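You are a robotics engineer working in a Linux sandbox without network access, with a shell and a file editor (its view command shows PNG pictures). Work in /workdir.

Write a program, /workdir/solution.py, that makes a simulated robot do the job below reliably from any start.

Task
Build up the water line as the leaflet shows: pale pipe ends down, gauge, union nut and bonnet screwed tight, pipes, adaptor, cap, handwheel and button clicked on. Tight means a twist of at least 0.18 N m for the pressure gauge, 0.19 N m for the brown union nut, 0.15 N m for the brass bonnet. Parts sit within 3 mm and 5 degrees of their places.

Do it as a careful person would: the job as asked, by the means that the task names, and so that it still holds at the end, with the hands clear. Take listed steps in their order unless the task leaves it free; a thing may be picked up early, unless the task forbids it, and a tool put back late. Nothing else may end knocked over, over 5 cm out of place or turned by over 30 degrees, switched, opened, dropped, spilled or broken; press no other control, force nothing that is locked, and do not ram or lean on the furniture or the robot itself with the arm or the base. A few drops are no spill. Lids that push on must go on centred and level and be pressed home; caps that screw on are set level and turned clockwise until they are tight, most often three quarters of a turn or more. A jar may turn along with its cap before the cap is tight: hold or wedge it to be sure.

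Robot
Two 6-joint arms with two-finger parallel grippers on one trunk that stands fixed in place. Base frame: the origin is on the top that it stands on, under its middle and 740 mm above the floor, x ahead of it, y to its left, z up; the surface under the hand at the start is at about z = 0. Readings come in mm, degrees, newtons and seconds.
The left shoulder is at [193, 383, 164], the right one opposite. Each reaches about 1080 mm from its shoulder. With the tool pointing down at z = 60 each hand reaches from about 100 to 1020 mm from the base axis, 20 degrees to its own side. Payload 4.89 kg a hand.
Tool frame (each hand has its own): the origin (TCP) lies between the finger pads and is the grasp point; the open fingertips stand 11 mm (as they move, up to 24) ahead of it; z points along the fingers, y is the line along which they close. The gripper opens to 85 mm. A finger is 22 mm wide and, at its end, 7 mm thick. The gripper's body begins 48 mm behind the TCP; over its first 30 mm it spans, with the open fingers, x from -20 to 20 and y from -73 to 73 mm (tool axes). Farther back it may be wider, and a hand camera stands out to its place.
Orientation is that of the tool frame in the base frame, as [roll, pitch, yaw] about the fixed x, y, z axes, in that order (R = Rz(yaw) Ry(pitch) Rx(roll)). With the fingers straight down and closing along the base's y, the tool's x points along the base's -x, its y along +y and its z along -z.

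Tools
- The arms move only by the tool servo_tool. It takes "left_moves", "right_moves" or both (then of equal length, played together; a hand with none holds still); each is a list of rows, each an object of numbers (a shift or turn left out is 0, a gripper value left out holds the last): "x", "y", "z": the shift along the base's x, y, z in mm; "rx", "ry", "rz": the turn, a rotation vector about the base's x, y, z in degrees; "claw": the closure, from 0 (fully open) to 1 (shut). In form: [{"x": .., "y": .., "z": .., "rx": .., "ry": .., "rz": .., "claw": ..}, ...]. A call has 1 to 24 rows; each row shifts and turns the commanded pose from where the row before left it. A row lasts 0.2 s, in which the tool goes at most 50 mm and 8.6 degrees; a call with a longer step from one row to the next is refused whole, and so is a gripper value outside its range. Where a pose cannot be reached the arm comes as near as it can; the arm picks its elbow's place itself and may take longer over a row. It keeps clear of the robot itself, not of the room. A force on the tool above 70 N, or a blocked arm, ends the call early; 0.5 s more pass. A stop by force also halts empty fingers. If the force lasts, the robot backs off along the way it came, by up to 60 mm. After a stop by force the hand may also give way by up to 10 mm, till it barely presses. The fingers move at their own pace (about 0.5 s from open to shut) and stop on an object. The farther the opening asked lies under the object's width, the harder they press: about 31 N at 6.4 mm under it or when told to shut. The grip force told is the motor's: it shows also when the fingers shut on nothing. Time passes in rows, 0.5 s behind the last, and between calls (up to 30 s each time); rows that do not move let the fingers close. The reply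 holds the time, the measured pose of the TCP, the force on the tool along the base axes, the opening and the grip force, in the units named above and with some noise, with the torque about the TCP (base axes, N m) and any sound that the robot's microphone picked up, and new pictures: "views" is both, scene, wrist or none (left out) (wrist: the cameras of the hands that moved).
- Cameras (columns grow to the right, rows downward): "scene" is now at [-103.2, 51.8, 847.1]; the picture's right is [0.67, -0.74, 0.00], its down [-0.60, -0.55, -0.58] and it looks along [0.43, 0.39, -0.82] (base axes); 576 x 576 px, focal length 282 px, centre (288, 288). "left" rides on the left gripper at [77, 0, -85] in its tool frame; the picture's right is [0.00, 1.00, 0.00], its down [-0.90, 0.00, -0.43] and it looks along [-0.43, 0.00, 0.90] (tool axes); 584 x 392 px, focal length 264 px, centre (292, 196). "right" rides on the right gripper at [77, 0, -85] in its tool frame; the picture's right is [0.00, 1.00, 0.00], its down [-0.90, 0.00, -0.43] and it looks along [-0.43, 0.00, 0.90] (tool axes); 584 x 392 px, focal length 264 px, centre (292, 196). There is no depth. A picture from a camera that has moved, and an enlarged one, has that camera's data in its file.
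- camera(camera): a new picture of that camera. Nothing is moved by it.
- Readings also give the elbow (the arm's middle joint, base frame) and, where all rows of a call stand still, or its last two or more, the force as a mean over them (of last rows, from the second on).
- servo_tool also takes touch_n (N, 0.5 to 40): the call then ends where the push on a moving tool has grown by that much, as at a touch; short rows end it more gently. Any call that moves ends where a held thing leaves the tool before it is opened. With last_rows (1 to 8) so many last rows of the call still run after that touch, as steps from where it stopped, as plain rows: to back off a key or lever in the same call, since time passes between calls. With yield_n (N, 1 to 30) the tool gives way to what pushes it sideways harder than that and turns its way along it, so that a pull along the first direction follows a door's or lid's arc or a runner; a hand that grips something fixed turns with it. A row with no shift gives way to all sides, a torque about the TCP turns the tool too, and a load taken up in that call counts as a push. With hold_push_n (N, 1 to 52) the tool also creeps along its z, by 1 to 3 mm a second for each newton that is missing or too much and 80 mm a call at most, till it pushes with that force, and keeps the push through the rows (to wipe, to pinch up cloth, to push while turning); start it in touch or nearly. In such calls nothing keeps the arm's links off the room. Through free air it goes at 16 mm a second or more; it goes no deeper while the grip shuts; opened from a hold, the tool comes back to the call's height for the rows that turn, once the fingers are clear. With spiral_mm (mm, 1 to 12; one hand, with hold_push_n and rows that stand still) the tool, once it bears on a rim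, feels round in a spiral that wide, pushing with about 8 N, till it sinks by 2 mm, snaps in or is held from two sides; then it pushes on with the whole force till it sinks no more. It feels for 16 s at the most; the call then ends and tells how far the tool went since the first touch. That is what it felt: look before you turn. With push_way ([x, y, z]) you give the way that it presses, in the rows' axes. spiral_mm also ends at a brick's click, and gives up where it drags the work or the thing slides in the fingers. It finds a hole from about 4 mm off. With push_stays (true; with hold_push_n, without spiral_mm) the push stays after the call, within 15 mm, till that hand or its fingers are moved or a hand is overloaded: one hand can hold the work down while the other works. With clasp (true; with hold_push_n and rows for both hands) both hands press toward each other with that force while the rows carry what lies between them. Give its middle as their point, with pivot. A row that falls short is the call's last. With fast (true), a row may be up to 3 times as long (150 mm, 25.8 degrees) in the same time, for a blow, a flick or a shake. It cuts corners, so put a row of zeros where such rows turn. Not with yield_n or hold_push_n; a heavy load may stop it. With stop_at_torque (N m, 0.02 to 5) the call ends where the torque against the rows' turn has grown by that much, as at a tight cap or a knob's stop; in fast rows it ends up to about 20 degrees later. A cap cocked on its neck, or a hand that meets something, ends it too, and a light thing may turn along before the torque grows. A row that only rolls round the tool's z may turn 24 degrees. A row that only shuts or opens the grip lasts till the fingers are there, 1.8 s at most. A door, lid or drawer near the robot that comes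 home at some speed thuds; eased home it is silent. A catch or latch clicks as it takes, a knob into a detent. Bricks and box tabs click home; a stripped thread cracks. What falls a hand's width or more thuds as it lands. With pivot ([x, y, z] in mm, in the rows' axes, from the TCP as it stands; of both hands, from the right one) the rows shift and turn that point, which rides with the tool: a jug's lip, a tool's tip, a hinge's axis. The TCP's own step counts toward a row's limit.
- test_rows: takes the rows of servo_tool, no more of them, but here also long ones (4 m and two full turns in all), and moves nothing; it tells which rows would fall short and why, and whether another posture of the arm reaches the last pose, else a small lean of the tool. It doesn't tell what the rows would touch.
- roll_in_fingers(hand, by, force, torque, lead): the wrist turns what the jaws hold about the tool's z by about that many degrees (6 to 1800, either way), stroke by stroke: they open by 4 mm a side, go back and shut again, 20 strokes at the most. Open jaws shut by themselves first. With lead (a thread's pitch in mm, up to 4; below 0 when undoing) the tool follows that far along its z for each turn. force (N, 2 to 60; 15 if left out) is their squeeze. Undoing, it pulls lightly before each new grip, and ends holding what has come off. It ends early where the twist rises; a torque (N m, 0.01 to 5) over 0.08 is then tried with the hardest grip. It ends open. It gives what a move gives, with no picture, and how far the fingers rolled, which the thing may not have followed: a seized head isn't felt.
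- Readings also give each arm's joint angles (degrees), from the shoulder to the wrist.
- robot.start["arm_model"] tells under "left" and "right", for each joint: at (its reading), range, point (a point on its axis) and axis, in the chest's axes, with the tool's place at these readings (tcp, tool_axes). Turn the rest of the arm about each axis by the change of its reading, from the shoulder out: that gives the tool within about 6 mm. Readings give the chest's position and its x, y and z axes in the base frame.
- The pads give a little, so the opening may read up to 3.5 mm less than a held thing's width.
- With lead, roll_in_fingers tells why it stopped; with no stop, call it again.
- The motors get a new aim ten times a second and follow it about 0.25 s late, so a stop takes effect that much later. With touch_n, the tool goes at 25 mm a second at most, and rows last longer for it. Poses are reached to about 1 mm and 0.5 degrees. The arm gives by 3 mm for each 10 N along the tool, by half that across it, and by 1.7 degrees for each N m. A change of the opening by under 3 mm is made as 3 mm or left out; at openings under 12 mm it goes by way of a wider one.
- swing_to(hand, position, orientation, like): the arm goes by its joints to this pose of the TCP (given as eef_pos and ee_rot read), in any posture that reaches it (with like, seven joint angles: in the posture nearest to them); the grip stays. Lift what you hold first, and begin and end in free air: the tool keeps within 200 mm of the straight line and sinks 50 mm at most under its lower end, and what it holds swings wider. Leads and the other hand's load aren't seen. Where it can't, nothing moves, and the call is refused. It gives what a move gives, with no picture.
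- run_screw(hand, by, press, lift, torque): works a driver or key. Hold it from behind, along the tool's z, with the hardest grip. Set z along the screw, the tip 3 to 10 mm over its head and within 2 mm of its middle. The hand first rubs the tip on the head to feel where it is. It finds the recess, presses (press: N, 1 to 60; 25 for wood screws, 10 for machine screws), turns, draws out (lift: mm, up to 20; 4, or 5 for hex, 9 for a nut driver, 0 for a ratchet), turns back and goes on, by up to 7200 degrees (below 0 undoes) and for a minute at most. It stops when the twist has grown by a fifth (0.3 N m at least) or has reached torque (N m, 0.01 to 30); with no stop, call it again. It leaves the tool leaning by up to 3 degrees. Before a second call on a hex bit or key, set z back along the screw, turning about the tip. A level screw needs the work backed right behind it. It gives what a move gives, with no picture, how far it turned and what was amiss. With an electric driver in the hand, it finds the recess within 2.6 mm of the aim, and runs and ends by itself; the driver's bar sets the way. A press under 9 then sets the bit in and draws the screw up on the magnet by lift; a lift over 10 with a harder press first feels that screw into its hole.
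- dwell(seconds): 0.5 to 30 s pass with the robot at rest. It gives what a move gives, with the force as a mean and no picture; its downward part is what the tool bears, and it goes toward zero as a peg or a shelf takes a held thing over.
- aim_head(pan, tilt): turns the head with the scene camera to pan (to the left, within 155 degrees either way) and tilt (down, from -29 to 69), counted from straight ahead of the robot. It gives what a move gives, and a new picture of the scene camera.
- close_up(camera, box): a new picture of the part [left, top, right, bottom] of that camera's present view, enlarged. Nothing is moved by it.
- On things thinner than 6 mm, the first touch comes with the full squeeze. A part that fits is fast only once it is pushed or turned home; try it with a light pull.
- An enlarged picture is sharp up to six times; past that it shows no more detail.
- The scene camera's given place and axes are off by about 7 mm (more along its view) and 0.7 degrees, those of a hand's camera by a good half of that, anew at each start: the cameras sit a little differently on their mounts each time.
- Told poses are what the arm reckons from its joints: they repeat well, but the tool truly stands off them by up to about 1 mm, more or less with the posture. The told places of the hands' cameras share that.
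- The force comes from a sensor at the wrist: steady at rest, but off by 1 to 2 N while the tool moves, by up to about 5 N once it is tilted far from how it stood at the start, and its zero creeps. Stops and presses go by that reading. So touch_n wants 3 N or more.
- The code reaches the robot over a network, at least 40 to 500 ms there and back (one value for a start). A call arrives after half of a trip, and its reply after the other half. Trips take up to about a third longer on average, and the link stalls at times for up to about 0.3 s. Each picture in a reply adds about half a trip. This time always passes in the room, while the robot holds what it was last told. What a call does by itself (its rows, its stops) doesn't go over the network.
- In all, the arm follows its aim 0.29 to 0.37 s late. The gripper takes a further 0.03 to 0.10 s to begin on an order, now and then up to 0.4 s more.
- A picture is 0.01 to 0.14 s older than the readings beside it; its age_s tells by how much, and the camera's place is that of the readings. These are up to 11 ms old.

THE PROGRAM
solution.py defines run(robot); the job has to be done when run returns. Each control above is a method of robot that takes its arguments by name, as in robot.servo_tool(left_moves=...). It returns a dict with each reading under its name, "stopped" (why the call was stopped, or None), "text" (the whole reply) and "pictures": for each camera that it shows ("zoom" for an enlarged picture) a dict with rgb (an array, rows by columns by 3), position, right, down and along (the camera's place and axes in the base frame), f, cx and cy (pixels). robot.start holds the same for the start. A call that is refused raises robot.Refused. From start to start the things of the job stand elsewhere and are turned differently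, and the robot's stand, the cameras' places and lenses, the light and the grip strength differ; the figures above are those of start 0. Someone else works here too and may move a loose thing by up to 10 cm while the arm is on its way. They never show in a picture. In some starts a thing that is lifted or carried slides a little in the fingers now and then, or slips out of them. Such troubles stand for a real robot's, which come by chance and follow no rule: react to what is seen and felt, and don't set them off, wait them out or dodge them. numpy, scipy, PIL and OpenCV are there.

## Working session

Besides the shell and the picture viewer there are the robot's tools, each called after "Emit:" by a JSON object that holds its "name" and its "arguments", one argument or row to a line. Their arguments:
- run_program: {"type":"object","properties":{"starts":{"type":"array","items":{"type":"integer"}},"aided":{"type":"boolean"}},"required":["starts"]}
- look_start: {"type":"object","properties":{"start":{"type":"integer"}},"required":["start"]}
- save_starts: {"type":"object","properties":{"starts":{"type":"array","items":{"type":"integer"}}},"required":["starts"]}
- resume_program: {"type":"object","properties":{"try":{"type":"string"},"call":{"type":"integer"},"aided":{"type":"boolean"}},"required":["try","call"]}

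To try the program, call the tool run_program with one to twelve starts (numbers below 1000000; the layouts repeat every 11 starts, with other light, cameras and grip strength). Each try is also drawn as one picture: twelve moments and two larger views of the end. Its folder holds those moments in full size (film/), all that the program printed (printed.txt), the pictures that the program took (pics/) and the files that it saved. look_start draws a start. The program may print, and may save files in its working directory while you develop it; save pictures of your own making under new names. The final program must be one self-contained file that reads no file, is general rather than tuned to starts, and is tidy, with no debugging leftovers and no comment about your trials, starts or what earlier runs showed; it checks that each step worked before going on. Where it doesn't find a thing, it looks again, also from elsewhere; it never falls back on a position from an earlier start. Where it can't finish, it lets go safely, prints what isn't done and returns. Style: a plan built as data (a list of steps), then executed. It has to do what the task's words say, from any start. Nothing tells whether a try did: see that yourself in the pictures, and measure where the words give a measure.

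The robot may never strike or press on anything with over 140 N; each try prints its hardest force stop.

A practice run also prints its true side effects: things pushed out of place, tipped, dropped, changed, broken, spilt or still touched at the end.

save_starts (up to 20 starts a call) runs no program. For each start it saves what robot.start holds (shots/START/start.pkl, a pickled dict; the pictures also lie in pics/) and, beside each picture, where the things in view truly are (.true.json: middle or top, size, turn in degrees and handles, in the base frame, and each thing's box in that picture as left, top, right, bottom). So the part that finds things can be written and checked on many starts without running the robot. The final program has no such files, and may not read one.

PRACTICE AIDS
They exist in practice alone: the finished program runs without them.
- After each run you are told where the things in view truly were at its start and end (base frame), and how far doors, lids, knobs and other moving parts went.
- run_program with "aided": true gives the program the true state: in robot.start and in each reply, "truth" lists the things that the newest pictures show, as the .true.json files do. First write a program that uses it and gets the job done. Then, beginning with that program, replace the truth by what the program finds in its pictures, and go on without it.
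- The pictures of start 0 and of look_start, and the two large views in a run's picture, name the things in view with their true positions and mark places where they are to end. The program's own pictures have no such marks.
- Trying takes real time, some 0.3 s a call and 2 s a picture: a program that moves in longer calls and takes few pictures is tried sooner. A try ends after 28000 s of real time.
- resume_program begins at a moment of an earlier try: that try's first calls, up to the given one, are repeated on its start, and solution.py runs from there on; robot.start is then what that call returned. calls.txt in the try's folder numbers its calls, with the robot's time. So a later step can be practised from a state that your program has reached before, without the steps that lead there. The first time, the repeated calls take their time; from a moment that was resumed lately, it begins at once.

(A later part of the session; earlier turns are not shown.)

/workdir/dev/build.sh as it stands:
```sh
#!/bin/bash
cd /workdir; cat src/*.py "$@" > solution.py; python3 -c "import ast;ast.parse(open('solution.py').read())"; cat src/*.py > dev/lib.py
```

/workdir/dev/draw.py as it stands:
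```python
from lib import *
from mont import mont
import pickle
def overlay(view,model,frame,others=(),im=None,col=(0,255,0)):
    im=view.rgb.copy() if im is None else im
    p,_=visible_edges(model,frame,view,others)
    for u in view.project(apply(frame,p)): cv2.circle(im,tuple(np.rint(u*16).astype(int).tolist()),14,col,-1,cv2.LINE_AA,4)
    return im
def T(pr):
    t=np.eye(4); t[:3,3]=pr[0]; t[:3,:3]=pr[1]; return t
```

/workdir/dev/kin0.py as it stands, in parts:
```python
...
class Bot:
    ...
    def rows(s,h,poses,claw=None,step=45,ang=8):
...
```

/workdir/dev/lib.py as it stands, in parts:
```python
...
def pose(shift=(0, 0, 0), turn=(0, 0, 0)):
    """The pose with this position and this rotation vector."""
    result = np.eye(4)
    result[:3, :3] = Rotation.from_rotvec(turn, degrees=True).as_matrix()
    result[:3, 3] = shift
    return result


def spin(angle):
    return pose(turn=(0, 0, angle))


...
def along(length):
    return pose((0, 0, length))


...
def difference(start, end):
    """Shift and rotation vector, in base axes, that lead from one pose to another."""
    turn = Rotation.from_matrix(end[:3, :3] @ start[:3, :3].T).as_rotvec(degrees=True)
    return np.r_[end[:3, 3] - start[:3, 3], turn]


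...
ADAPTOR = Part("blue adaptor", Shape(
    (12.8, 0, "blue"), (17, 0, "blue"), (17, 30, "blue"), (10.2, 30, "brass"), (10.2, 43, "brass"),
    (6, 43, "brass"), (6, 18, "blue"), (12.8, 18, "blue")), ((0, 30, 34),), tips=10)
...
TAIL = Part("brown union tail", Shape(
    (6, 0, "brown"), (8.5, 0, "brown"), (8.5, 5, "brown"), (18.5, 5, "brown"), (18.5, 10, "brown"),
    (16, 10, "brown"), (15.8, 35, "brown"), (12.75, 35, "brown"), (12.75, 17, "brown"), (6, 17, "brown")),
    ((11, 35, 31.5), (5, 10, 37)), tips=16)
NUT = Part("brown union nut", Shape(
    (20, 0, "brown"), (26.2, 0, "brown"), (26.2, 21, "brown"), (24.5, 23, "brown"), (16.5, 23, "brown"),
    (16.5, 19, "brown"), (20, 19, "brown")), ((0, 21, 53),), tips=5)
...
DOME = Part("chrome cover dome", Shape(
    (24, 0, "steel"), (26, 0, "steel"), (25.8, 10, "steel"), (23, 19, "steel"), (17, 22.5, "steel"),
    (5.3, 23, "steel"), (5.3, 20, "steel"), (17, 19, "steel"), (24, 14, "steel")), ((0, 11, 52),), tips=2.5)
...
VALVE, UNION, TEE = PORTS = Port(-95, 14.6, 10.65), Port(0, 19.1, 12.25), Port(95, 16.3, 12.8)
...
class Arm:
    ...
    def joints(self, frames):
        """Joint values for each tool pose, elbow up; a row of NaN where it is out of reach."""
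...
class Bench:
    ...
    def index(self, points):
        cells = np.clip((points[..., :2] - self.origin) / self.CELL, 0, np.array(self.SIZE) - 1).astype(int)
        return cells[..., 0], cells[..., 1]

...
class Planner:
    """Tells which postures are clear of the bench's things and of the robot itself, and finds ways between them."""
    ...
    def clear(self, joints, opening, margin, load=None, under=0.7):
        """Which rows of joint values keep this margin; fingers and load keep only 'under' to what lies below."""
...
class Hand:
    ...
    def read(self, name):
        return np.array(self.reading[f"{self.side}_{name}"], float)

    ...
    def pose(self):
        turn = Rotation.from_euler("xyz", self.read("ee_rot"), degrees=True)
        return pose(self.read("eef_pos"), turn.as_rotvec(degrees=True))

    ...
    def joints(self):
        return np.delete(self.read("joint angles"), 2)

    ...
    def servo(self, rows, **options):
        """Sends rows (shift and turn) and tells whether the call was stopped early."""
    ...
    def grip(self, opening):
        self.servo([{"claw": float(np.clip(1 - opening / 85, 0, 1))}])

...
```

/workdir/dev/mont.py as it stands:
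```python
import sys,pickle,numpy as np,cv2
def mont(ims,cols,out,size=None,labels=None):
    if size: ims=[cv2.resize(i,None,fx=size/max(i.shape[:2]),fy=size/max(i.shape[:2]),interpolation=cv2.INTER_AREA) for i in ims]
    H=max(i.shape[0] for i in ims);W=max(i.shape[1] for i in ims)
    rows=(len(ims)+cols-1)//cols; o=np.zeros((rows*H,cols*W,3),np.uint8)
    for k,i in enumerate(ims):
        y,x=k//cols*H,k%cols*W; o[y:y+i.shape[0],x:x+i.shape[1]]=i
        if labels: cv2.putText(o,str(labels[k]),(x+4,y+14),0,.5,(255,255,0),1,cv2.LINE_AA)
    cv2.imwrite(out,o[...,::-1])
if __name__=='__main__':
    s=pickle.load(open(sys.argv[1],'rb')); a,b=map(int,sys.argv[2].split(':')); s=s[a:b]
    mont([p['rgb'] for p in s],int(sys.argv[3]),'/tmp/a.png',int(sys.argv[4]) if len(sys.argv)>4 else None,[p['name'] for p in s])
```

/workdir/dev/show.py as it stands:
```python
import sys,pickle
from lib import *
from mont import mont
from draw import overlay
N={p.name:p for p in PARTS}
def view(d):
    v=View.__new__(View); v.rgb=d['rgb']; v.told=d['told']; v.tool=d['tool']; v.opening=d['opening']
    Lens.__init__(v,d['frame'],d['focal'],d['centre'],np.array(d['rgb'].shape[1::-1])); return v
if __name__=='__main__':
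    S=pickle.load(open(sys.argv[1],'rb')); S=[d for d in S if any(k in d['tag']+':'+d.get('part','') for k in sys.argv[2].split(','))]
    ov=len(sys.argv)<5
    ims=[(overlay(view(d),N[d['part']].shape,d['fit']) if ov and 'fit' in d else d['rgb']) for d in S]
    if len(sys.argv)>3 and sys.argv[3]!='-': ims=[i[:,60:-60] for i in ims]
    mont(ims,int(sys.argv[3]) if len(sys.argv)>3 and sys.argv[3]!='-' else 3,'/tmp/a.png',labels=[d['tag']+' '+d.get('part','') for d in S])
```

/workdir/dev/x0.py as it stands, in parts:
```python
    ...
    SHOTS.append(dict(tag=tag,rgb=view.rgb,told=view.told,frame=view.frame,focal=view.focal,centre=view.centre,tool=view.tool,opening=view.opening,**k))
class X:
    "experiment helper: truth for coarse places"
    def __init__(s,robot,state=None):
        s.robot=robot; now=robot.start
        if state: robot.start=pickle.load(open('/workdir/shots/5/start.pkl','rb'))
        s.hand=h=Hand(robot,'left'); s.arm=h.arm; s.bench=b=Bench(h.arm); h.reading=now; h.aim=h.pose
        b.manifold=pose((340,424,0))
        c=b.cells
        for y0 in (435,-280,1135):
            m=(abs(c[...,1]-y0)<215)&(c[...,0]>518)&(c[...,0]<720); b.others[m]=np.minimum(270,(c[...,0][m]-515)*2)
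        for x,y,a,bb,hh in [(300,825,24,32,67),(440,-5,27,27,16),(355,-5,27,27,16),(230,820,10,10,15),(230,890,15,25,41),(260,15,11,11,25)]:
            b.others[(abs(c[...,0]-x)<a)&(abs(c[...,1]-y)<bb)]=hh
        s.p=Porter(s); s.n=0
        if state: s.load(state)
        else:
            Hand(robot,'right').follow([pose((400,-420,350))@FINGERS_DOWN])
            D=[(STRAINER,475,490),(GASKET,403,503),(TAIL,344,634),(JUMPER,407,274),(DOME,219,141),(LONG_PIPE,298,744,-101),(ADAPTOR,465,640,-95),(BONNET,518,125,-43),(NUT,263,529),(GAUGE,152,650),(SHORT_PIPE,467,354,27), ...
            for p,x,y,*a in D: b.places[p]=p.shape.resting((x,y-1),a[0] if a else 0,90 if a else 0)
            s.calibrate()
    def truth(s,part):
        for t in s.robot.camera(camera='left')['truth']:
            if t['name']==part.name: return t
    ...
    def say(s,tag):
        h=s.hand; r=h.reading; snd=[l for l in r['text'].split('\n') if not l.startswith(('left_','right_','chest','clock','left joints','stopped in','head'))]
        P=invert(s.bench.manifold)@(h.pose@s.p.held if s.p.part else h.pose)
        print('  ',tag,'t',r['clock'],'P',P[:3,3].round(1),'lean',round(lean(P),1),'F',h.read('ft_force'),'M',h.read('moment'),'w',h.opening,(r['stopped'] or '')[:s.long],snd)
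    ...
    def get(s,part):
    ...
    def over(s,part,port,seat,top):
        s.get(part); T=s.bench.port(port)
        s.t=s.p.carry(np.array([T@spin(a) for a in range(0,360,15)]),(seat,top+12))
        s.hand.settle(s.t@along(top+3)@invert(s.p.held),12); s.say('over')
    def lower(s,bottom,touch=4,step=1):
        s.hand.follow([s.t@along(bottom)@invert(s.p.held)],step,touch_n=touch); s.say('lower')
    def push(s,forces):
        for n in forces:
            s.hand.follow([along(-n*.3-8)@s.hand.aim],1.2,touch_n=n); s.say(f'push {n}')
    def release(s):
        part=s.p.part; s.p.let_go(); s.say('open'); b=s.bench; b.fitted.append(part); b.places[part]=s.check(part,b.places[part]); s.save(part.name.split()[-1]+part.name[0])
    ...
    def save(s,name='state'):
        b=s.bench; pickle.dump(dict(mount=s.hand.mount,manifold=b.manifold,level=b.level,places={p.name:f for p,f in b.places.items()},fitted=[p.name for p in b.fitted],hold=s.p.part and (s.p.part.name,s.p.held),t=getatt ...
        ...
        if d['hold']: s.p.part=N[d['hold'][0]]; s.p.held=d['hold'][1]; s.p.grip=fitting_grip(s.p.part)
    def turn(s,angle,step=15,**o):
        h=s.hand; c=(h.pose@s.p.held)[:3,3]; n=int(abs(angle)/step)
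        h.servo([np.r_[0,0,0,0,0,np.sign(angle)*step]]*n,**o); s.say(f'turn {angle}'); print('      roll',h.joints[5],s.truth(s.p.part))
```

```bash
cd /workdir; cat runs/015_start5/printed.txt | cut -c1-400 | sed "s/'name': //; s/'size': [^]]*]//"
```

```text
[ -8.9 -23.  145.6 122.6  90.3  -8.3]
   preload t 368.2 P [  0.2 -95.3  65.8] lean 0.1 F [-2.2 -5.3  4.4] M [-0.09 -0.07 -0.01] w 26.7  []
   turn -30 t 369.4 P [ -0.3 -95.7  65.7] lean 0.2 F [-2.8 -6.9  4.4] M [ 0.08 -0.11 -0.02] w 26.7  []
      roll -38.3 {'brass bonnet', 'centre': [340.0, 330.0, 95.0], , 'yaw': -149.0, 'tilt': 0, 'foot_top_z': [66.0, 123.0]}
   turn -30 t 370.8 P [ -1.  -95.6  65.4] lean 0.2 F [-3.  -5.8  4.3] M [-0.09 -0.01  0.02] w 26.7  []
      roll -68.0 {'brass bonnet', 'centre': [340.0, 330.0, 95.0], , 'yaw': -179.0, 'tilt': 0, 'foot_top_z': [66.0, 123.0]}
   turn -30 t 372.4 P [ -1.5 -95.4  65.3] lean 0.4 F [-6.3 -7.2  5. ] M [ 0.01 -0.08  0.01] w 26.7  []
      roll -98.5 {'brass bonnet', 'centre': [340.0, 330.0, 95.0], , 'yaw': 151.0, 'tilt': 0, 'foot_top_z': [66.0, 123.0]}
   turn 90 t 376.2 P [  1.  -94.3  64.2] lean 0.5 F [-0.6  0.2  0.5] M [-0.03 -0.08 -0.03] w 39.9  []
      roll -8.4 {'brass bonnet', 'centre': [340.0, 330.0, 95.0], , 'yaw': 151.0, 'tilt': 0, 'foot_top_z': [66.0, 123.0]}
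   regrip t 377.6 P [  0.9 -95.5  64.3] lean 0.6 F [ 0.4 -3.   0.8] M [-0.11 -0.08 -0.02] w 30.9  []
   turn -30 t 378.8 P [  0.2 -95.8  64. ] lean 0.5 F [ 0.9 -3.6  0.4] M [-0.22 -0.11 -0.02] w 30.9  []
      roll -38.3 {'brass bonnet', 'centre': [340.0, 330.0, 94.0], , 'yaw': 121.0, 'tilt': 0, 'foot_top_z': [66.0, 123.0]}
   turn -30 t 380.3 P [ -0.6 -96.1  63.8] lean 0.7 F [-0.8 -8.4  0.9] M [-0.21  0.02  0.02] w 30.9  []
      roll -68.6 {'brass bonnet', 'centre': [340.0, 330.0, 94.0], , 'yaw': 91.0, 'tilt': 0, 'foot_top_z': [66.0, 123.0]}
   turn -30 t 381.8 P [ -1.6 -95.9  63.8] lean 0.6 F [-4.1 -9.   1.8] M [-0.31  0.01  0.01] w 30.9  []
      roll -98.4 {'brass bonnet', 'centre': [340.0, 330.0, 94.0], , 'yaw': 61.0, 'tilt': 0, 'foot_top_z': [66.0, 123.0]}
   turn 90 t 385.6 P [  0.4 -93.9  64.3] lean 0.3 F [-0.4  0.1  0.2] M [-0.02 -0.06 -0.03] w 39.9  []
      roll -8.3 {'brass bonnet', 'centre': [340.0, 330.0, 94.0], , 'yaw': 61.0, 'tilt': 0, 'foot_top_z': [66.0, 123.0]}
   regrip t 387.1 P [  0.6 -95.4  64.5] lean 0.4 F [-0.2 -3.9  0.8] M [-0.16 -0.1  -0.03] w 26.7  []
   turn -30 t 388.3 P [ -0.1 -95.7  64.3] lean 0.4 F [-1.8 -4.8  0.3] M [-0.09 -0.02  0.  ] w 26.7  []
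      roll -38.6 {'brass bonnet', 'centre': [340.0, 330.0, 94.0], , 'yaw': 31.0, 'tilt': 0, 'foot_top_z': [65.0, 123.0]}
   turn -30 t 389.7 P [ -0.8 -95.8  64.2] lean 0.5 F [-2.6 -5.6  0.6] M [ 0.01 -0.06 -0.02] w 26.7  []
      roll -68.1 {'brass bonnet', 'centre': [340.0, 330.0, 94.0], , 'yaw': 1.0, 'tilt': 0, 'foot_top_z': [65.0, 122.0]}
   turn -30 t 391.2 P [ -1.5 -95.4  64.2] lean 0.5 F [-5.1 -6.   2.6] M [-0.15  0.21  0.  ] w 26.7  []
      roll -98.3 {'brass bonnet', 'centre': [340.0, 330.0, 94.0], , 'yaw': -29.0, 'tilt': 0, 'foot_top_z': [65.0, 122.0]}
   turn 90 t 395.1 P [  0.7 -94.1  63.9] lean 0.5 F [-0.3  0.3  0.4] M [-0.02 -0.06 -0.03] w 39.9  []
      roll -8.5 {'brass bonnet', 'centre': [340.0, 330.0, 94.0], , 'yaw': -29.0, 'tilt': 0, 'foot_top_z': [65.0, 122.0]}
   regrip t 396.5 P [  0.7 -95.4  64.3] lean 0.5 F [-0.5 -3.7  1.2] M [-0.08 -0.1  -0.04] w 30.9  []
   turn -30 t 397.8 P [ -0.  -95.7  64.1] lean 0.5 F [-1.3 -5.1  0.2] M [-0.09 -0.07  0.  ] w 30.9  []
      roll -38.4 {'brass bonnet', 'centre': [340.0, 330.0, 94.0], , 'yaw': -58.0, 'tilt': 0, 'foot_top_z': [65.0, 122.0]}
   turn -30 t 399.2 P [ -0.8 -95.8  63.9] lean 0.7 F [-0.6 -8.7  0.5] M [-0.07 -0.13 -0.01] w 30.9  []
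      roll -68.8 {'brass bonnet', 'centre': [340.0, 330.0, 93.0], , 'yaw': -88.0, 'tilt': 0, 'foot_top_z': [65.0, 122.0]}
   turn -30 t 400.9 P [ -1.3 -95.7  63.8] lean 0.7 F [-3.7 -9.1  1.7] M [-0.21 -0.08  0.  ] w 30.9  []
      roll -98.5 {'brass bonnet', 'centre': [340.0, 330.0, 93.0], , 'yaw': -118.0, 'tilt': 0, 'foot_top_z': [65.0, 122.0]}
   turn 90 t 404.7 P [  0.4 -94.1  63.8] lean 0.3 F [-0.4  0.2  0.4] M [-0.01 -0.09 -0.01] w 39.9  []
      roll -8.3 {'brass bonnet', 'centre': [340.0, 330.0, 93.0], , 'yaw': -118.0, 'tilt': 0, 'foot_top_z': [65.0, 122.0]}
   regrip t 406.2 P [  0.3 -95.6  63.8] lean 0.5 F [-0.9 -3.4  1. ] M [-0.05 -0.1  -0.03] w 26.7  []
```

```bash
cd /workdir; python3 - <<'EOF'
s=open('dev/x0.py').read()
a=s.index("    def turn(")
s=s[:a]+'''    def turn(s,angle,step=15,feed=0,say=True,**o):
        h=s.hand; c=s.t[:3,3]; n=int(round(abs(angle)/step)); rows=[]; last=h.aim
        for k in range(n):
            nxt=pose(c-[0,0,feed*step/360])@spin(np.sign(angle)*step)@pose(-c)@last; rows.append(difference(last,nxt)); last=nxt
        h.servo(rows,**o)
        if say: s.say(f'turn {angle}'); t=s.truth(s.p.part); print('      roll',h.joints[5],t and (t['yaw'],t['foot_top_z']))
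'''
open('dev/x0.py','w').write(s)
EOF
cat > dev/x1.py <<'EOF'
def run(robot):
    s=X(robot,'/workdir/runs/015_start5/state.pkl'); h=s.hand; s.long=200
    try:
        h.grip(40); h.aim=h.pose; h.grip(0)
        for k in range(8):
            s.turn(-90,stop_at_torque=.1,feed=1.8)
            if h.reading['stopped']: break
            h.grip(40); s.turn(90,say=False); h.grip(0)
        for k in range(10):
            s.turn(-2,2)
            if abs(h.read('moment')[2])>.6: break
    finally: s.save()
EOF
dev/build.sh dev/x0.py dev/x1.py; tail -1 runs/015_start5/calls.txt
```

```text
269 406.4 s camera
```

Emit:
{"name": "resume_program", "arguments": {
  "try": "015_start5",
  "call": 269,
  "aided": true
}}

```text
start 5: the program ran to its end; ended at 477 s after 59 calls; force stops 0; side effects: wl bonnet is still touched; picture: runs/016_start5/film.png
truly, at the start (base frame, mm): orange strainer washer middle [475.0, 490.0, 8.0], turned 168.0 degrees; black union gasket middle [403.0, 503.0, 6.0], turned -70.0 degrees; brown union tail middle [344.0, 634.0, 18.0], turned -17.0 degrees; brass jumper middle [407.0, 274.0, 15.0], turned 95.0 degrees; chrome cover dome middle [219.0, 141.0, 12.0], turned -123.0 degrees; long brown pipe middle [298.0, 744.0, 13.0], turned 79.0 degrees; blue adaptor middle [465.0, 640.0, 17.0], turned 85.0 degrees; brass bonnet middle [518.0, 125.0, 13.0], turned 47.0 degrees; brown union nut middle [263.0, 529.0, 12.0], turned 106.0 degrees; pressure gauge middle [152.0, 650.0, 23.0], turned -35.0 degrees; short brown pipe middle [467.0, 354.0, 13.0], turned -153.0 degrees; red handwheel middle [271.0, 381.0, 11.0], turned -10.0 degrees; white test cap middle [232.0, 636.0, 13.0], turned -93.0 degrees; blue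 index button middle [293.0, 160.0, 7.0], turned -154.0 degrees; red cement tile middle [440.0, -5.0, 8.0], turned -85.0 degrees; blue cement tile middle [355.0, -5.0, 8.0], turned 94.0 degrees
truly, at the end (base frame, mm): orange strainer washer middle [475.0, 490.0, 8.0], turned 168.0 degrees; black union gasket middle [339.0, 424.0, 69.0], turned 0.0 degrees; brown union tail middle [344.0, 634.0, 18.0], turned -17.0 degrees; chrome cover dome middle [219.0, 141.0, 12.0], turned -123.0 degrees; long brown pipe middle [340.0, 520.0, 95.0], turned 152.0 degrees; blue adaptor middle [465.0, 640.0, 17.0], turned 85.0 degrees; brass bonnet middle [340.0, 330.0, 90.0], turned -119.0 degrees; brown union nut middle [263.0, 529.0, 12.0], turned 106.0 degrees; pressure gauge middle [152.0, 650.0, 23.0], turned -35.0 degrees; short brown pipe middle [467.0, 354.0, 13.0], turned -153.0 degrees; red handwheel middle [271.0, 381.0, 11.0], turned -10.0 degrees; white test cap middle [232.0, 636.0, 13.0], turned -93.0 degrees; blue index button middle [293.0, 160.0, 7.0], turned -154.0 degrees; leaflet middle [617.0, 435.0, 133.0], turned -91.0 degrees; blue cement tile middle [355.0, -5.0, 8.0], turned 94.0 degrees; red cement tile middle [440.0, -5.0, 8.0], turned -85.0 degrees
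 62.9] lean 0.4 F [-8.9  1.2  2.2] M [ 0.02 -0.07  0.01] w 30.9  []
      roll -97.9 (61.0, [64.0, 121.0])
   turn -90 t 426.8 P [ -1.6 -95.3  62.7] lean 0.4 F [-9.1  0.7  3. ] M [ 0.15 -0.08  0.01] w 26.7  []
      roll -98.1 (-29.0, [63.0, 120.0])
   turn -90 t 434.2 P [ -1.5 -95.8  62.2] lean 0.4 F [-7.6 -2.4  2.2] M [-0.06  0.15  0.02] w 30.9  []
      roll -97.9 (-119.0, [63.0, 120.0])
   turn -90 t 441.2 P [ -1.5 -95.8  61.9] lean 0.3 F [-9.6 -2.9  4.7] M [-0.02 -0.14  0.03] w 26.7  []
      roll -98.1 (151.0, [62.0, 120.0])
   turn -90 t 448.7 P [ -1.5 -95.9  61. ] lean 0.5 F [-7.9 -2.6  2.1] M [-0.03 -0.09 -0.01] w 30.9  []
      roll -98.1 (62.0, [62.0, 119.0])
   turn -90 t 456.3 P [ -1.7 -95.5  60.4] lean 0.5 F [-9.6  1.2  1.1] M [-0.03 -0.17  0.01] w 26.7  []
      roll -98.1 (-29.0, [62.0, 119.0])
   turn -90 t 463.4 P [ -1.2 -95.7  59.8] lean 0.5 F [-1.   0.7  0.3] M [-0.08 -0.03 -0.19] w 30.9 stopped in row 6 (left hand): the torque grew by the amount asked; the commanded pose is now the measured one []
      roll -81.2 (-101.0, [61.0, 118.0])
   turn -2 t 464.7 P [ -1.2 -95.7  59.7] lean 0.5 F [-0.6  0.1  0.2] M [-0.03 -0.02  0.14] w 30.9  []
      roll -82.4 (-103.0, [61.0, 118.0])
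   turn -2 t 466.0 P [ -1.3 -95.7  59.7] lean 0.5 F [-0.5  0.1 -0.2] M [-0.02 -0.03  0.16] w 30.9  []
      roll -84.7 (-105.0, [61.0, 118.0])
   turn -2 t 467.3 P [ -1.3 -95.6  59.7] lean 0.5 F [-0.8  0.4  0.2] M [-0.07 -0.06  0.18] w 30.9  []
      roll -86.6 (-107.0, [61.0, 118.0])
   turn -2 t 468.5 P [ -1.4 -95.6  59.7] lean 0.5 F [0.  0.1 0.6] M [-0.04  0.06  0.21] w 30.9  []
      roll -88.7 (-109.0, [61.0, 118.0])
   turn -2 t 469.8 P [ -1.4 -95.6  59.7] lean 0.5 F [-0.2 -0.1  0.2] M [0.   0.02 0.21] w 30.9  []
      roll -90.5 (-111.0, [61.0, 118.0])
   turn -2 t 471.1 P [ -1.5 -95.5  59.7] lean 0.5 F [-0.4  0.   0.7] M [-0.05 -0.01  0.22] w 30.9  []
      roll -92.4 (-112.0, [61.0, 118.0])
   turn -2 t 472.4 P [ -1.6 -95.5  59.7] lean 0.6 F [-0.3  0.2  0.3] M [-0.04 -0.01  0.24] w 30.9  []
      roll -94.3 (-114.0, [61.0, 118.0])
   turn -2 t 473.6 P [ -1.6 -95.4  59.7] lean 0.6 F [-0.3 -0.1  0.4] M [-0.01  0.    0.25] w 30.9  []
      roll -96.5 (-116.0, [61.0, 118.0])
   turn -2 t 475.1 P [ -1.6 -95.5  59.7] lean 0.6 F [-0.4  0.3  0.2] M [-0.06 -0.03  0.27] w 30.9  []
      roll -98.4 (-118.0, [61.0, 118.0])
   turn -2 t 476.3 P [ -1.7 -95.4  59.7] lean 0.6 F [-1.1  0.6  0.3] M [-0.05 -0.1   0.26] w 30.9  []
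      roll -100.5 (-119.0, [61.0, 118.0])
```

```bash
cd /workdir; cat > dev/x1.py <<'EOF'
def run(robot):
    s=X(robot,'/workdir/runs/016_start5/state.pkl'); h=s.hand; s.long=200
    try:
        for j in range(3):
            h.grip(40); s.turn(90,say=False); h.grip(0)
            for k in range(6): s.turn(-15,5)
    finally: s.save()
EOF
dev/build.sh dev/x0.py dev/x1.py; tail -1 runs/016_start5/calls.txt
```

```text
328 476.5 s camera
```

Emit:
{"name": "resume_program", "arguments": {
  "try": "016_start5",
  "call": 328,
  "aided": true
}}

```text
start 5: the program ran to its end; ended at 521 s after 45 calls; force stops 0; side effects: wl bonnet is still touched; picture: runs/017_start5/film.png
truly, at the start (base frame, mm): orange strainer washer middle [475.0, 490.0, 8.0], turned 168.0 degrees; black union gasket middle [403.0, 503.0, 6.0], turned -70.0 degrees; brown union tail middle [344.0, 634.0, 18.0], turned -17.0 degrees; brass jumper middle [407.0, 274.0, 15.0], turned 95.0 degrees; chrome cover dome middle [219.0, 141.0, 12.0], turned -123.0 degrees; long brown pipe middle [298.0, 744.0, 13.0], turned 79.0 degrees; blue adaptor middle [465.0, 640.0, 17.0], turned 85.0 degrees; brass bonnet middle [518.0, 125.0, 13.0], turned 47.0 degrees; brown union nut middle [263.0, 529.0, 12.0], turned 106.0 degrees; pressure gauge middle [152.0, 650.0, 23.0], turned -35.0 degrees; short brown pipe middle [467.0, 354.0, 13.0], turned -153.0 degrees; red handwheel middle [271.0, 381.0, 11.0], turned -10.0 degrees; white test cap middle [232.0, 636.0, 13.0], turned -93.0 degrees; blue index button middle [293.0, 160.0, 7.0], turned -154.0 degrees; red cement tile middle [440.0, -5.0, 8.0], turned -85.0 degrees; blue cement tile middle [355.0, -5.0,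 8.0], turned 94.0 degrees
truly, at the end (base frame, mm): orange strainer washer middle [475.0, 490.0, 8.0], turned 168.0 degrees; black union gasket middle [339.0, 424.0, 69.0], turned 0.0 degrees; brown union tail middle [344.0, 634.0, 18.0], turned -17.0 degrees; chrome cover dome middle [219.0, 141.0, 12.0], turned -123.0 degrees; long brown pipe middle [340.0, 520.0, 95.0], turned 152.0 degrees; blue adaptor middle [465.0, 640.0, 17.0], turned 85.0 degrees; brass bonnet middle [340.0, 330.0, 90.0], turned -119.0 degrees; brown union nut middle [263.0, 529.0, 12.0], turned 106.0 degrees; pressure gauge middle [152.0, 650.0, 23.0], turned -35.0 degrees; short brown pipe middle [467.0, 354.0, 13.0], turned -153.0 degrees; red handwheel middle [271.0, 381.0, 11.0], turned -10.0 degrees; white test cap middle [232.0, 636.0, 13.0], turned -93.0 degrees; blue index button middle [293.0, 160.0, 7.0], turned -154.0 degrees; leaflet middle [617.0, 435.0, 133.0], turned -91.0 degrees; blue cement tile middle [355.0, -5.0, 8.0], turned 94.0 degrees; red cement tile middle [440.0, -5.0, 8.0], turned -85.0 degrees
 2.7  0.6] M [ 0.04 -0.11  0.56] w 30.0  []
      roll -25.0 (-120.0, [61.0, 118.0])
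   turn -15 t 484.0 P [  0.5 -96.2  59.7] lean 0.4 F [3.  1.8 0.1] M [ 0.05 -0.07  0.18] w 30.9  []
      roll -40.5 (-119.0, [61.0, 118.0])
   turn -15 t 485.7 P [ -0.4 -96.1  59.7] lean 0.3 F [-0.8  0.3  0.3] M [-0.02 -0.08 -0.12] w 29.7  []
      roll -55.9 (-119.0, [61.0, 118.0])
   turn -15 t 487.4 P [ -0.8 -96.1  59.7] lean 0.3 F [-1.  -0.3  0. ] M [-0.08 -0.03  0.73] w 26.7  []
      roll -69.3 (-120.0, [61.0, 118.0])
   turn -15 t 489.8 P [ -1.3 -95.8  59.5] lean 0.3 F [-0.8  0.   0.1] M [ 0.05 -0.04  0.48] w 30.0  []
      roll -85.1 (-120.0, [61.0, 118.0])
   turn -15 t 491.5 P [ -1.7 -95.4  59.8] lean 0.3 F [-0.5  0.1  0. ] M [-0.02  0.    0.23] w 30.9  []
      roll -100.6 (-119.0, [61.0, 118.0])
   turn -15 t 498.3 P [ -0.5 -95.5  59.8] lean 0.2 F [-0.8  4.6  0.3] M [ 0.04 -0.13  0.58] w 30.0  []
      roll -24.6 (-120.0, [61.0, 118.0])
   turn -15 t 500.0 P [ -0.4 -95.6  59.6] lean 0.2 F [1.1 5.4 0.1] M [ 0.03 -0.05  0.24] w 30.9  []
      roll -40.4 (-119.0, [61.0, 118.0])
   turn -15 t 501.7 P [ -0.7 -95.6  59.7] lean 0.3 F [2.3 4.6 0.3] M [ 0.03 -0.08 -0.09] w 29.7  []
      roll -56.0 (-119.0, [61.0, 118.0])
   turn -15 t 503.3 P [ -1.1 -95.4  60.1] lean 0.3 F [1.9 2.3 0. ] M [ 0.05 -0.15  0.54] w 27.3  []
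      roll -69.6 (-120.0, [61.0, 118.0])
   turn -15 t 504.9 P [ -1.4 -95.3  59.9] lean 0.2 F [3.3 0.4 0.3] M [ 0.01 -0.08  0.53] w 30.0  []
      roll -85.0 (-120.0, [61.0, 118.0])
   turn -15 t 506.6 P [ -1.8 -95.6  59.6] lean 0.2 F [2.5 1.1 0. ] M [-0.02 -0.09  0.24] w 30.9  []
      roll -100.2 (-119.0, [61.0, 118.0])
   turn -15 t 512.5 P [ -0.9 -95.2  60.1] lean 0.2 F [-1.8  3.1  0.5] M [0.01 0.05 0.53] w 30.0  []
      roll -24.9 (-120.0, [61.0, 118.0])
   turn -15 t 514.2 P [ -1.  -95.2  59.9] lean 0.3 F [1.  5.  0.3] M [ 0.09 -0.04  0.27] w 30.9  []
      roll -40.4 (-119.0, [61.0, 118.0])
   turn -15 t 515.9 P [ -0.9 -95.3  60.1] lean 0.3 F [2.4 2.  0.2] M [ 0.02 -0.13 -0.12] w 29.7  []
      roll -56.3 (-119.0, [61.0, 118.0])
   turn -15 t 517.6 P [ -1.1 -95.   60.2] lean 0.2 F [1.8 1.7 0.5] M [ 0.07 -0.19  0.73] w 27.3  []
      roll -69.5 (-120.0, [61.0, 118.0])
   turn -15 t 519.2 P [ -1.3 -94.8  60.1] lean 0.3 F [3.  1.1 0. ] M [ 0.04 -0.05  0.58] w 30.0  []
      roll -84.9 (-120.0, [61.0, 118.0])
   turn -15 t 520.9 P [ -1.5 -95.   60.3] lean 0.1 F [6.4 1.9 0.2] M [ 0.02 -0.08  0.26] w 30.9  []
      roll -100.3 (-119.0, [61.0, 118.0])
```

```bash
cd /workdir; cat runs/017_start5/printed.txt | paste - - | cut -c1-250
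```

```text
   turn -15 t 482.3 P [  0.8 -95.8  59.7] lean 0.2 F [-0.9  2.7  0.6] M [ 0.04 -0.11  0.56] w 30.0  []	      roll -25.0 (-120.0, [61.0, 118.0])
   turn -15 t 484.0 P [  0.5 -96.2  59.7] lean 0.4 F [3.  1.8 0.1] M [ 0.05 -0.07  0.18] w 30.9  []	      roll -40.5 (-119.0, [61.0, 118.0])
   turn -15 t 485.7 P [ -0.4 -96.1  59.7] lean 0.3 F [-0.8  0.3  0.3] M [-0.02 -0.08 -0.12] w 29.7  []	      roll -55.9 (-119.0, [61.0, 118.0])
   turn -15 t 487.4 P [ -0.8 -96.1  59.7] lean 0.3 F [-1.  -0.3  0. ] M [-0.08 -0.03  0.73] w 26.7  []	      roll -69.3 (-120.0, [61.0, 118.0])
   turn -15 t 489.8 P [ -1.3 -95.8  59.5] lean 0.3 F [-0.8  0.   0.1] M [ 0.05 -0.04  0.48] w 30.0  []	      roll -85.1 (-120.0, [61.0, 118.0])
   turn -15 t 491.5 P [ -1.7 -95.4  59.8] lean 0.3 F [-0.5  0.1  0. ] M [-0.02  0.    0.23] w 30.9  []	      roll -100.6 (-119.0, [61.0, 118.0])
   turn -15 t 498.3 P [ -0.5 -95.5  59.8] lean 0.2 F [-0.8  4.6  0.3] M [ 0.04 -0.13  0.58] w 30.0  []	      roll -24.6 (-120.0, [61.0, 118.0])
   turn -15 t 500.0 P [ -0.4 -95.6  59.6] lean 0.2 F [1.1 5.4 0.1] M [ 0.03 -0.05  0.24] w 30.9  []	      roll -40.4 (-119.0, [61.0, 118.0])
   turn -15 t 501.7 P [ -0.7 -95.6  59.7] lean 0.3 F [2.3 4.6 0.3] M [ 0.03 -0.08 -0.09] w 29.7  []	      roll -56.0 (-119.0, [61.0, 118.0])
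   turn -15 t 503.3 P [ -1.1 -95.4  60.1] lean 0.3 F [1.9 2.3 0. ] M [ 0.05 -0.15  0.54] w 27.3  []	      roll -69.6 (-120.0, [61.0, 118.0])
   turn -15 t 504.9 P [ -1.4 -95.3  59.9] lean 0.2 F [3.3 0.4 0.3] M [ 0.01 -0.08  0.53] w 30.0  []	      roll -85.0 (-120.0, [61.0, 118.0])
   turn -15 t 506.6 P [ -1.8 -95.6  59.6] lean 0.2 F [2.5 1.1 0. ] M [-0.02 -0.09  0.24] w 30.9  []	      roll -100.2 (-119.0, [61.0, 118.0])
   turn -15 t 512.5 P [ -0.9 -95.2  60.1] lean 0.2 F [-1.8  3.1  0.5] M [0.01 0.05 0.53] w 30.0  []	      roll -24.9 (-120.0, [61.0, 118.0])
   turn -15 t 514.2 P [ -1.  -95.2  59.9] lean 0.3 F [1.  5.  0.3] M [ 0.09 -0.04  0.27] w 30.9  []	      roll -40.4 (-119.0, [61.0, 118.0])
   turn -15 t 515.9 P [ -0.9 -95.3  60.1] lean 0.3 F [2.4 2.  0.2] M [ 0.02 -0.13 -0.12] w 29.7  []	      roll -56.3 (-119.0, [61.0, 118.0])
   turn -15 t 517.6 P [ -1.1 -95.   60.2] lean 0.2 F [1.8 1.7 0.5] M [ 0.07 -0.19  0.73] w 27.3  []	      roll -69.5 (-120.0, [61.0, 118.0])
   turn -15 t 519.2 P [ -1.3 -94.8  60.1] lean 0.3 F [3.  1.1 0. ] M [ 0.04 -0.05  0.58] w 30.0  []	      roll -84.9 (-120.0, [61.0, 118.0])
   turn -15 t 520.9 P [ -1.5 -95.   60.3] lean 0.1 F [6.4 1.9 0.2] M [ 0.02 -0.08  0.26] w 30.9  []	      roll -100.3 (-119.0, [61.0, 118.0])
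```

```bash
cd /workdir
cat >> dev/x0.py <<'EOF'
    def screw(s,feed,goal=.4):
        h=s.hand; w=s.p.grip.width; c=s.t[:3,3]; p=Planner(s.arm,s.bench)
        A=np.arange(-240,241,15); q=s.arm.joints([pose(c)@spin(a)@pose(-c)@along(-3)@h.aim for a in A]); ok=p.clear(q,w+10,4)
        i=j=16
        while i>0 and ok[i-1] and abs(q[i-1,5]-q[i,5])<30: i-=1
        while j<32 and ok[j+1] and abs(q[j+1,5]-q[j,5])<30: j+=1
        lo,hi=A[i],A[j]; print('range',lo,hi); lo=max(lo,-90); hi=min(hi,lo+120); at=0; total=0
        for k in range(16):
            if at>lo:
                r0=h.joints[5]; s.turn(lo-at,stop_at_torque=.1,feed=feed); at+=h.joints[5]-r0; total+=h.joints[5]-r0
                if h.reading['stopped']: break
            h.grip(w+10); s.turn(round((hi-at)/15)*15,say=False); at=hi; h.grip(0)
        print('total',total)
        for k in range(20):
            s.turn(-3,3)
            if h.read('moment')[2]>goal: break
EOF
cat > dev/x1.py <<'EOF'
def run(robot):
    s=X(robot,'/workdir/runs/016_start5/state.pkl'); h=s.hand
    try:
        s.release()
        s.over(TAIL,UNION,69,75); s.lower(66); s.push([6]); s.release()
        s.over(ADAPTOR,TEE,119,137); s.lower(114); s.push([10,18,28]); s.release()
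        s.over(DOME,VALVE,70,119); s.lower(100,step=2); s.lower(62); s.release()
        s.over(NUT,UNION,60,105); s.lower(85,step=2); s.lower(55); s.save('nut_on')
    finally: s.save()
EOF
dev/build.sh dev/x0.py dev/x1.py
```

```text
(no output)
```

Emit:
{"name": "resume_program", "arguments": {
  "try": "016_start5",
  "call": 328,
  "aided": true
}}

```text
start 5: the program crashed; ended at 664 s after 111 calls; force stops 0; side effects: wl nut is still touched; picture: runs/018_start5/film.png
truly, at the start (base frame, mm): orange strainer washer middle [475.0, 490.0, 8.0], turned 168.0 degrees; black union gasket middle [403.0, 503.0, 6.0], turned -70.0 degrees; brown union tail middle [344.0, 634.0, 18.0], turned -17.0 degrees; brass jumper middle [407.0, 274.0, 15.0], turned 95.0 degrees; chrome cover dome middle [219.0, 141.0, 12.0], turned -123.0 degrees; long brown pipe middle [298.0, 744.0, 13.0], turned 79.0 degrees; blue adaptor middle [465.0, 640.0, 17.0], turned 85.0 degrees; brass bonnet middle [518.0, 125.0, 13.0], turned 47.0 degrees; brown union nut middle [263.0, 529.0, 12.0], turned 106.0 degrees; pressure gauge middle [152.0, 650.0, 23.0], turned -35.0 degrees; short brown pipe middle [467.0, 354.0, 13.0], turned -153.0 degrees; red handwheel middle [271.0, 381.0, 11.0], turned -10.0 degrees; white test cap middle [232.0, 636.0, 13.0], turned -93.0 degrees; blue index button middle [293.0, 160.0, 7.0], turned -154.0 degrees; red cement tile middle [440.0, -5.0, 8.0], turned -85.0 degrees; blue cement tile middle [355.0, -5.0, 8.0], turned 94.0 degrees
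truly, at the end (base frame, mm): orange strainer washer middle [475.0, 490.0, 8.0], turned 168.0 degrees; black union gasket middle [340.0, 424.0, 69.0], turned 0.0 degrees; brown union tail middle [340.0, 424.0, 87.0], turned -46.0 degrees; chrome cover dome middle [340.0, 330.0, 76.0], turned -135.0 degrees; long brown pipe middle [340.0, 520.0, 95.0], turned 152.0 degrees; blue adaptor middle [340.0, 520.0, 140.0], turned 103.0 degrees; brass bonnet middle [340.0, 330.0, 90.0], turned -119.0 degrees; brown union nut middle [221.0, 730.0, 15.0], turned 96.0 degrees; pressure gauge middle [151.0, 653.0, 23.0], turned -32.0 degrees; short brown pipe middle [467.0, 354.0, 13.0], turned -153.0 degrees; red handwheel middle [271.0, 381.0, 11.0], turned -10.0 degrees; white test cap middle [216.0, 675.0, 13.0], turned -79.0 degrees; white dimmer knob middle [230.0, 820.0, 8.0], turned -90.0 degrees; orange socket tester middle [300.0, 825.0, 35.0], turned -90.0 degrees; blue dimmer module middle [230.0, 890.0, 21.0], turned -85.0 degrees; white cover plate middle [385.0, 935.0, 6.0], turned -95.0 degrees
ed brown union nut [0.13 0.73 0.19] 0.47
 in hand brown union nut [ 1.87 -0.12 -0.96] [-0.6 -0.1 -0.6] 0.86 w 54.0 40.4
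the arm fell short of its way [ 0.1 -0.6 29.3  0.3  0.2  0.2] [-98.  15. 121.  94.  75.  16.] clock: 664.3
left_eef_pos: [214.0, 744.5, 22.4]
left_ee_rot: [-179.9, -44.5, -60.6]
left_ft_force: [1.4, -6.1, 18.0]
left_mean force: [1.56, -5.82, 17.86]
left_moment: [0.12, 0.03, 0.14]
left_width: 54.0
left_grasp_force: 40.4
left_joint angles: [-97.8, 18.8, 0.0, 122.1, 98.5, 75.0, 15.8]
left_elbow: [48.1, 556.0, 566.1]
right_eef_pos: [399.6, -419.8, 349.7]
right_ee_rot: [179.9, 0.1, 180.0]
right_ft_force: [-1.0, 0.0, 0.1]
right_mean force: [-0.85, -0.14, 0.18]
right_moment: [-0.02, -0.14, -0.02]
right_width: 85.2
right_grasp_force: 0.0
right_joint angles: [-23.2, -24.8, 0.0, 108.6, 83.9, 89.9, -23.3]
right_elbow: [-101.0, -342.9, 550.1]
left joints allow a turn about the tool's z of: [190.0, -160.0]
chest position: [0.2, 0.0, 164.0]
chest axes: [[1.0, 0.0, 0.0001], [0.0, 1.0, 0.0004], [-0.0001, -0.0004, 1.0]]
TROUBLE the arm fell short of its way
Traceback (most recent call last):
  File "solution.py", line 1159, in run
    s.over(NUT,UNION,60,105); s.lower(85,step=2); s.lower(55); s.save('nut_on')
    ~~~~~~^^^^^^^^^^^^^^^^^^
  File "solution.py", line 1102, in over
    s.get(part); T=s.bench.port(port)
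    ~~~~~^^^^^^
  File "solution.py", line 1097, in get
    s.p.stand_up(part); f=s.bench.places[part]; s.say('stood'); print('  stood lean',round(lean(f),1),f[:3,3].round(1)); s.bench.places[part]=part.shape.resting(apply(f,part.shape.middle),np.degrees(np.arctan2(f[1,2],f[0,2])),part.shape.settles[int(lean(f))],s.bench.level)
    ~~~~~~~~~~~~^^^^^^
  File "solution.py", line 1004, in stand_up
    target = self.carry(targets, (1, 30))
  File "solution.py", line 948, in carry
    self.scout.go(stops[costs.argmin(), -1], apply(self.held, self.part.shape.skin(6)))
    ~~~~~~~~~~~~~^^^^^^^^^^^^^^^^^^^^^^^^^^^^^^^^^^^^^^^^^^^^^^^^^^^^^^^^^^^^^^^^^^^^^^
  File "solution.py", line 1040, in go
    try: s.hand.travel(w,45 if load is None else 30)
         ~~~~~~~~~~~~~^^^^^^^^^^^^^^^^^^^^^^^^^^^^^^
  File "solution.py", line 862, in travel
    raise Trouble("the arm fell short of its way")
<run_path>.Trouble: the arm fell short of its way
```

```bash
cd /workdir; cat runs/018_start5/printed.txt | cut -c1-200 | head -40; cd dev;  python3 show.py ../runs/018_start5/shots.pkl check 4
```

```text
   open t 479.8 P [ -0.  -95.6 146.2] lean 179.9 F [-0.7  0.3 -0.3] M [-0.02 -0.09 -0.05] w 42.9  []
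 CHECK brass bonnet [ -0.33 -95.41  62.18] lean 1.0 0.64 truth ([340.0, 330.0, 90.0], [61.0, 118.0], 0, -119.0) clock 488.8
 measured brown union tail [-0.28  0.43  0.19] 0.95
 in hand brown union tail [-0.    0.69 -0.58] [-0.1 -0.2  0. ] 0.89 w 31.2 40.5
 in hand brown union tail [0.37 0.02 0.44] [ 0.4 -0.2  0. ] 0.92 w 31.2 40.4
   over t 513.3 P [ 0.2 -0.6 77.6] lean 0.3 F [-0.2  0.   0.1] M [ 0.03 -0.03 -0.03] w 31.2  []
   lower t 515.6 P [ 0.6 -0.6 72.5] lean 0.3 F [-0.2  0.8  0.7] M [-0.05  0.   -0.02] w 31.2 stopped in row 8 (left hand): the force on the tool changed  []
   push 6 t 517.6 P [-0.  -0.8 69.2] lean 0.3 F [0.1 0.6 1.2] M [-0.03 -0.02  0.  ] w 31.2 stopped in row 7 (left hand): the force on the tool changed  []
   open t 520.8 P [ -0.4   0.2 158.7] lean 179.8 F [-0.3  0.3 -0.1] M [-0.04 -0.04 -0.06] w 44.1  []
 CHECK brown union tail [ 1.000e-02 -9.800e-01  6.916e+01] lean 0.5 0.92 truth ([340.0, 424.0, 87.0], [69.0, 104.0], 0, -46.0) clock 532.7
 measured blue adaptor [0.64 0.51 0.19] 0.83
 in hand blue adaptor [-0.42  0.01  0.32] [0.2 0.1 0.3] 0.89 w 33.9 40.9
 in hand blue adaptor [-0.41  0.29  1.85] [0.2 0.2 0.4] 0.93 w 33.9 40.7
   stood t 561.9 P [ 80.8 223.9  60.1] lean 118.7 F [-1.2 -1.3  2.3] M [0.47 0.09 0.21] w 45.9  []
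  stood lean 0.2 [450.4 591.7  -1.2]
 measured blue adaptor [-0.42  1.08  0.  ] 0.9
 in hand blue adaptor [-0.87 -0.7   1.69] [-0.5 -0.2  0. ] 0.94 w 33.9 41.1
 in hand blue adaptor [ 0.06 -0.32  0.09] [-0.5 -0.1  0. ] 0.91 w 33.9 41.0
   over t 583.2 P [ -0.3  94.9 140.4] lean 0.1 F [-0.2  0.7  0.3] M [-0.08  0.   -0.02] w 33.9  []
   lower t 586.0 P [  1.   95.4 131.9] lean 0.2 F [ 3.2  1.9 -0.7] M [ 0.02 -0.13 -0.05] w 33.9 stopped in row 11 (left hand): the force on the tool changed []
   push 10 t 588.8 P [  1.4  95.6 124. ] lean 0.3 F [2.  1.  5.9] M [ 0.04 -0.12 -0.02] w 33.9  []
   push 18 t 592.2 P [  1.6  95.9 117.1] lean 0.5 F [ 3.2  2.9 -0.3] M [-0.04  0.02 -0.04] w 33.9 stopped in row 12 (left hand): the force on the tool changed ['heard: snap']
   push 28 t 595.8 P [  1.7  95.9 110. ] lean 0.5 F [ 0.5 -0.7 25.8] M [-0.03 -0.08  0.04] w 33.9  []
   open t 599.4 P [ -2.   93.7 185.4] lean 179.1 F [-0.2  0.6  0.2] M [-0.06 -0.03 -0.07] w 45.6  []
 CHECK blue adaptor [ -0.18  95.29 111.44] lean 6.8 0.43 truth ([340.0, 520.0, 140.0], [119.0, 162.0], 0, 103.0) clock 606.3
 measured chrome cover dome [ 0.27 -0.67  0.19] 0.61
 in hand chrome cover dome [-0.26 -0.49 -0.3 ] [ 0. -0.  0.] 0.61 w 50.7 40.5
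 in hand chrome cover dome [ 0.45 -0.56 -0.5 ] [0.1 0.  0. ] 0.58 w 50.7 40.1
   over t 627.7 P [-1.000e-01 -9.500e+01  1.218e+02] lean 0.2 F [-0.2  0.2  0.1] M [-0.01 -0.03 -0.04] w 50.7  []
   lower t 630.6 P [  0.1 -94.8  99.9] lean 0.4 F [-0.2  0.4  0.3] M [-0.03 -0.04 -0.03] w 50.7  []
   lower t 632.6 P [ -0.  -95.   96.6] lean 0.4 F [-0.5 -0.1  1.2] M [-0.02  0.02 -0.01] w 50.4 stopped in row 6 (left hand): the force on the tool changed  []
   open t 635.8 P [ -0.7 -94.1 170.1] lean 179.8 F [-0.3  0.4  0.1] M [-0.02 -0.02 -0.05] w 64.5  []
 CHECK chrome cover dome [-6.000e-02 -9.702e+01  9.570e+01] lean 2.9 0.38 truth ([340.0, 330.0, 76.0], [64.0, 87.0], 0, -135.0) clock 642.8
 measured brown union nut [0.13 0.73 0.19] 0.47
 in hand brown union nut [ 1.87 -0.12 -0.96] [-0.6 -0.1 -0.6] 0.86 w 54.0 40.4
the arm fell short of its way [ 0.1 -0.6 29.3  0.3  0.2  0.2] [-98.  15. 121.  94.  75.  16.] clock: 664.3
left_eef_pos: [214.0, 744.5, 22.4]
left_ee_rot: [-179.9, -44.5, -60.6]
left_ft_force: [1.4, -6.1, 18.0]
left_mean force: [1.56, -5.82, 17.86]
```

```bash
cd /workdir; tail -14 runs/018_start5/calls.txt; ls runs/018_start5; python3 - <<'EOF'
s=open('dev/x0.py').read()
s=s.replace("class X:",'''class Log:
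    def __init__(s,r): s.r=r; s.start=r.start; s.f=open('log.txt','w')
    def __getattr__(s,n):
        def call(**k):
            r=getattr(s.r,n)(**k)
            if n=='servo_tool':
                side='left' if 'left_moves' in k else 'right'; rows=k[side+'_moves']
                tot=[round(sum(w.get(a,0) for w in rows),1) for a in ('x','y','z','rx','ry','rz')]
                ex=[l for l in r['text'].split('\\n') if not l.startswith(('left_','right_','chest','clock','left joints','right joints','head'))]
                print(r['clock'],len(rows),tot,rows[0].get('claw',''),{a:b for a,b in k.items() if 'moves' not in a},'->',r[side+'_eef_pos'],r[side+'_ft_force'],r[side+'_width'],r[side+'_joint angles'],ex,file=s.f,flush=True)
            return r
        return call
class X:''')
s=s.replace("s.robot=robot; now=robot.start","robot=s.robot=Log(robot); now=robot.start")
open('dev/x0.py','w').write(s)
EOF
cat > dev/x1.py <<'EOF'
def run(robot):
    s=X(robot,'/workdir/runs/018_start5/domec.pkl'); h=s.hand
    try:
        s.over(NUT,UNION,60,105); s.lower(85,step=2); s.lower(55); s.save('nut_on')
    finally: s.save()
EOF
dev/build.sh dev/x0.py dev/x1.py
```

```text
426 642.9 s close_up
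427 643.4 s camera
428 645.4 s servo_tool
429 650.6 s servo_tool
430 650.8 s camera
431 651.1 s close_up
432 652.8 s servo_tool
433 654.0 s servo_tool
434 656.2 s servo_tool
435 657.9 s servo_tool
436 659.3 s servo_tool
437 660.3 s servo_tool
438 660.5 s close_up
439 664.3 s servo_tool
adaptorb.pkl
bonnetb.pkl
calls.txt
domec.pkl
film
film.png
pics
printed.txt
shots.pkl
solution.py
state.pkl
tailb.pkl
```

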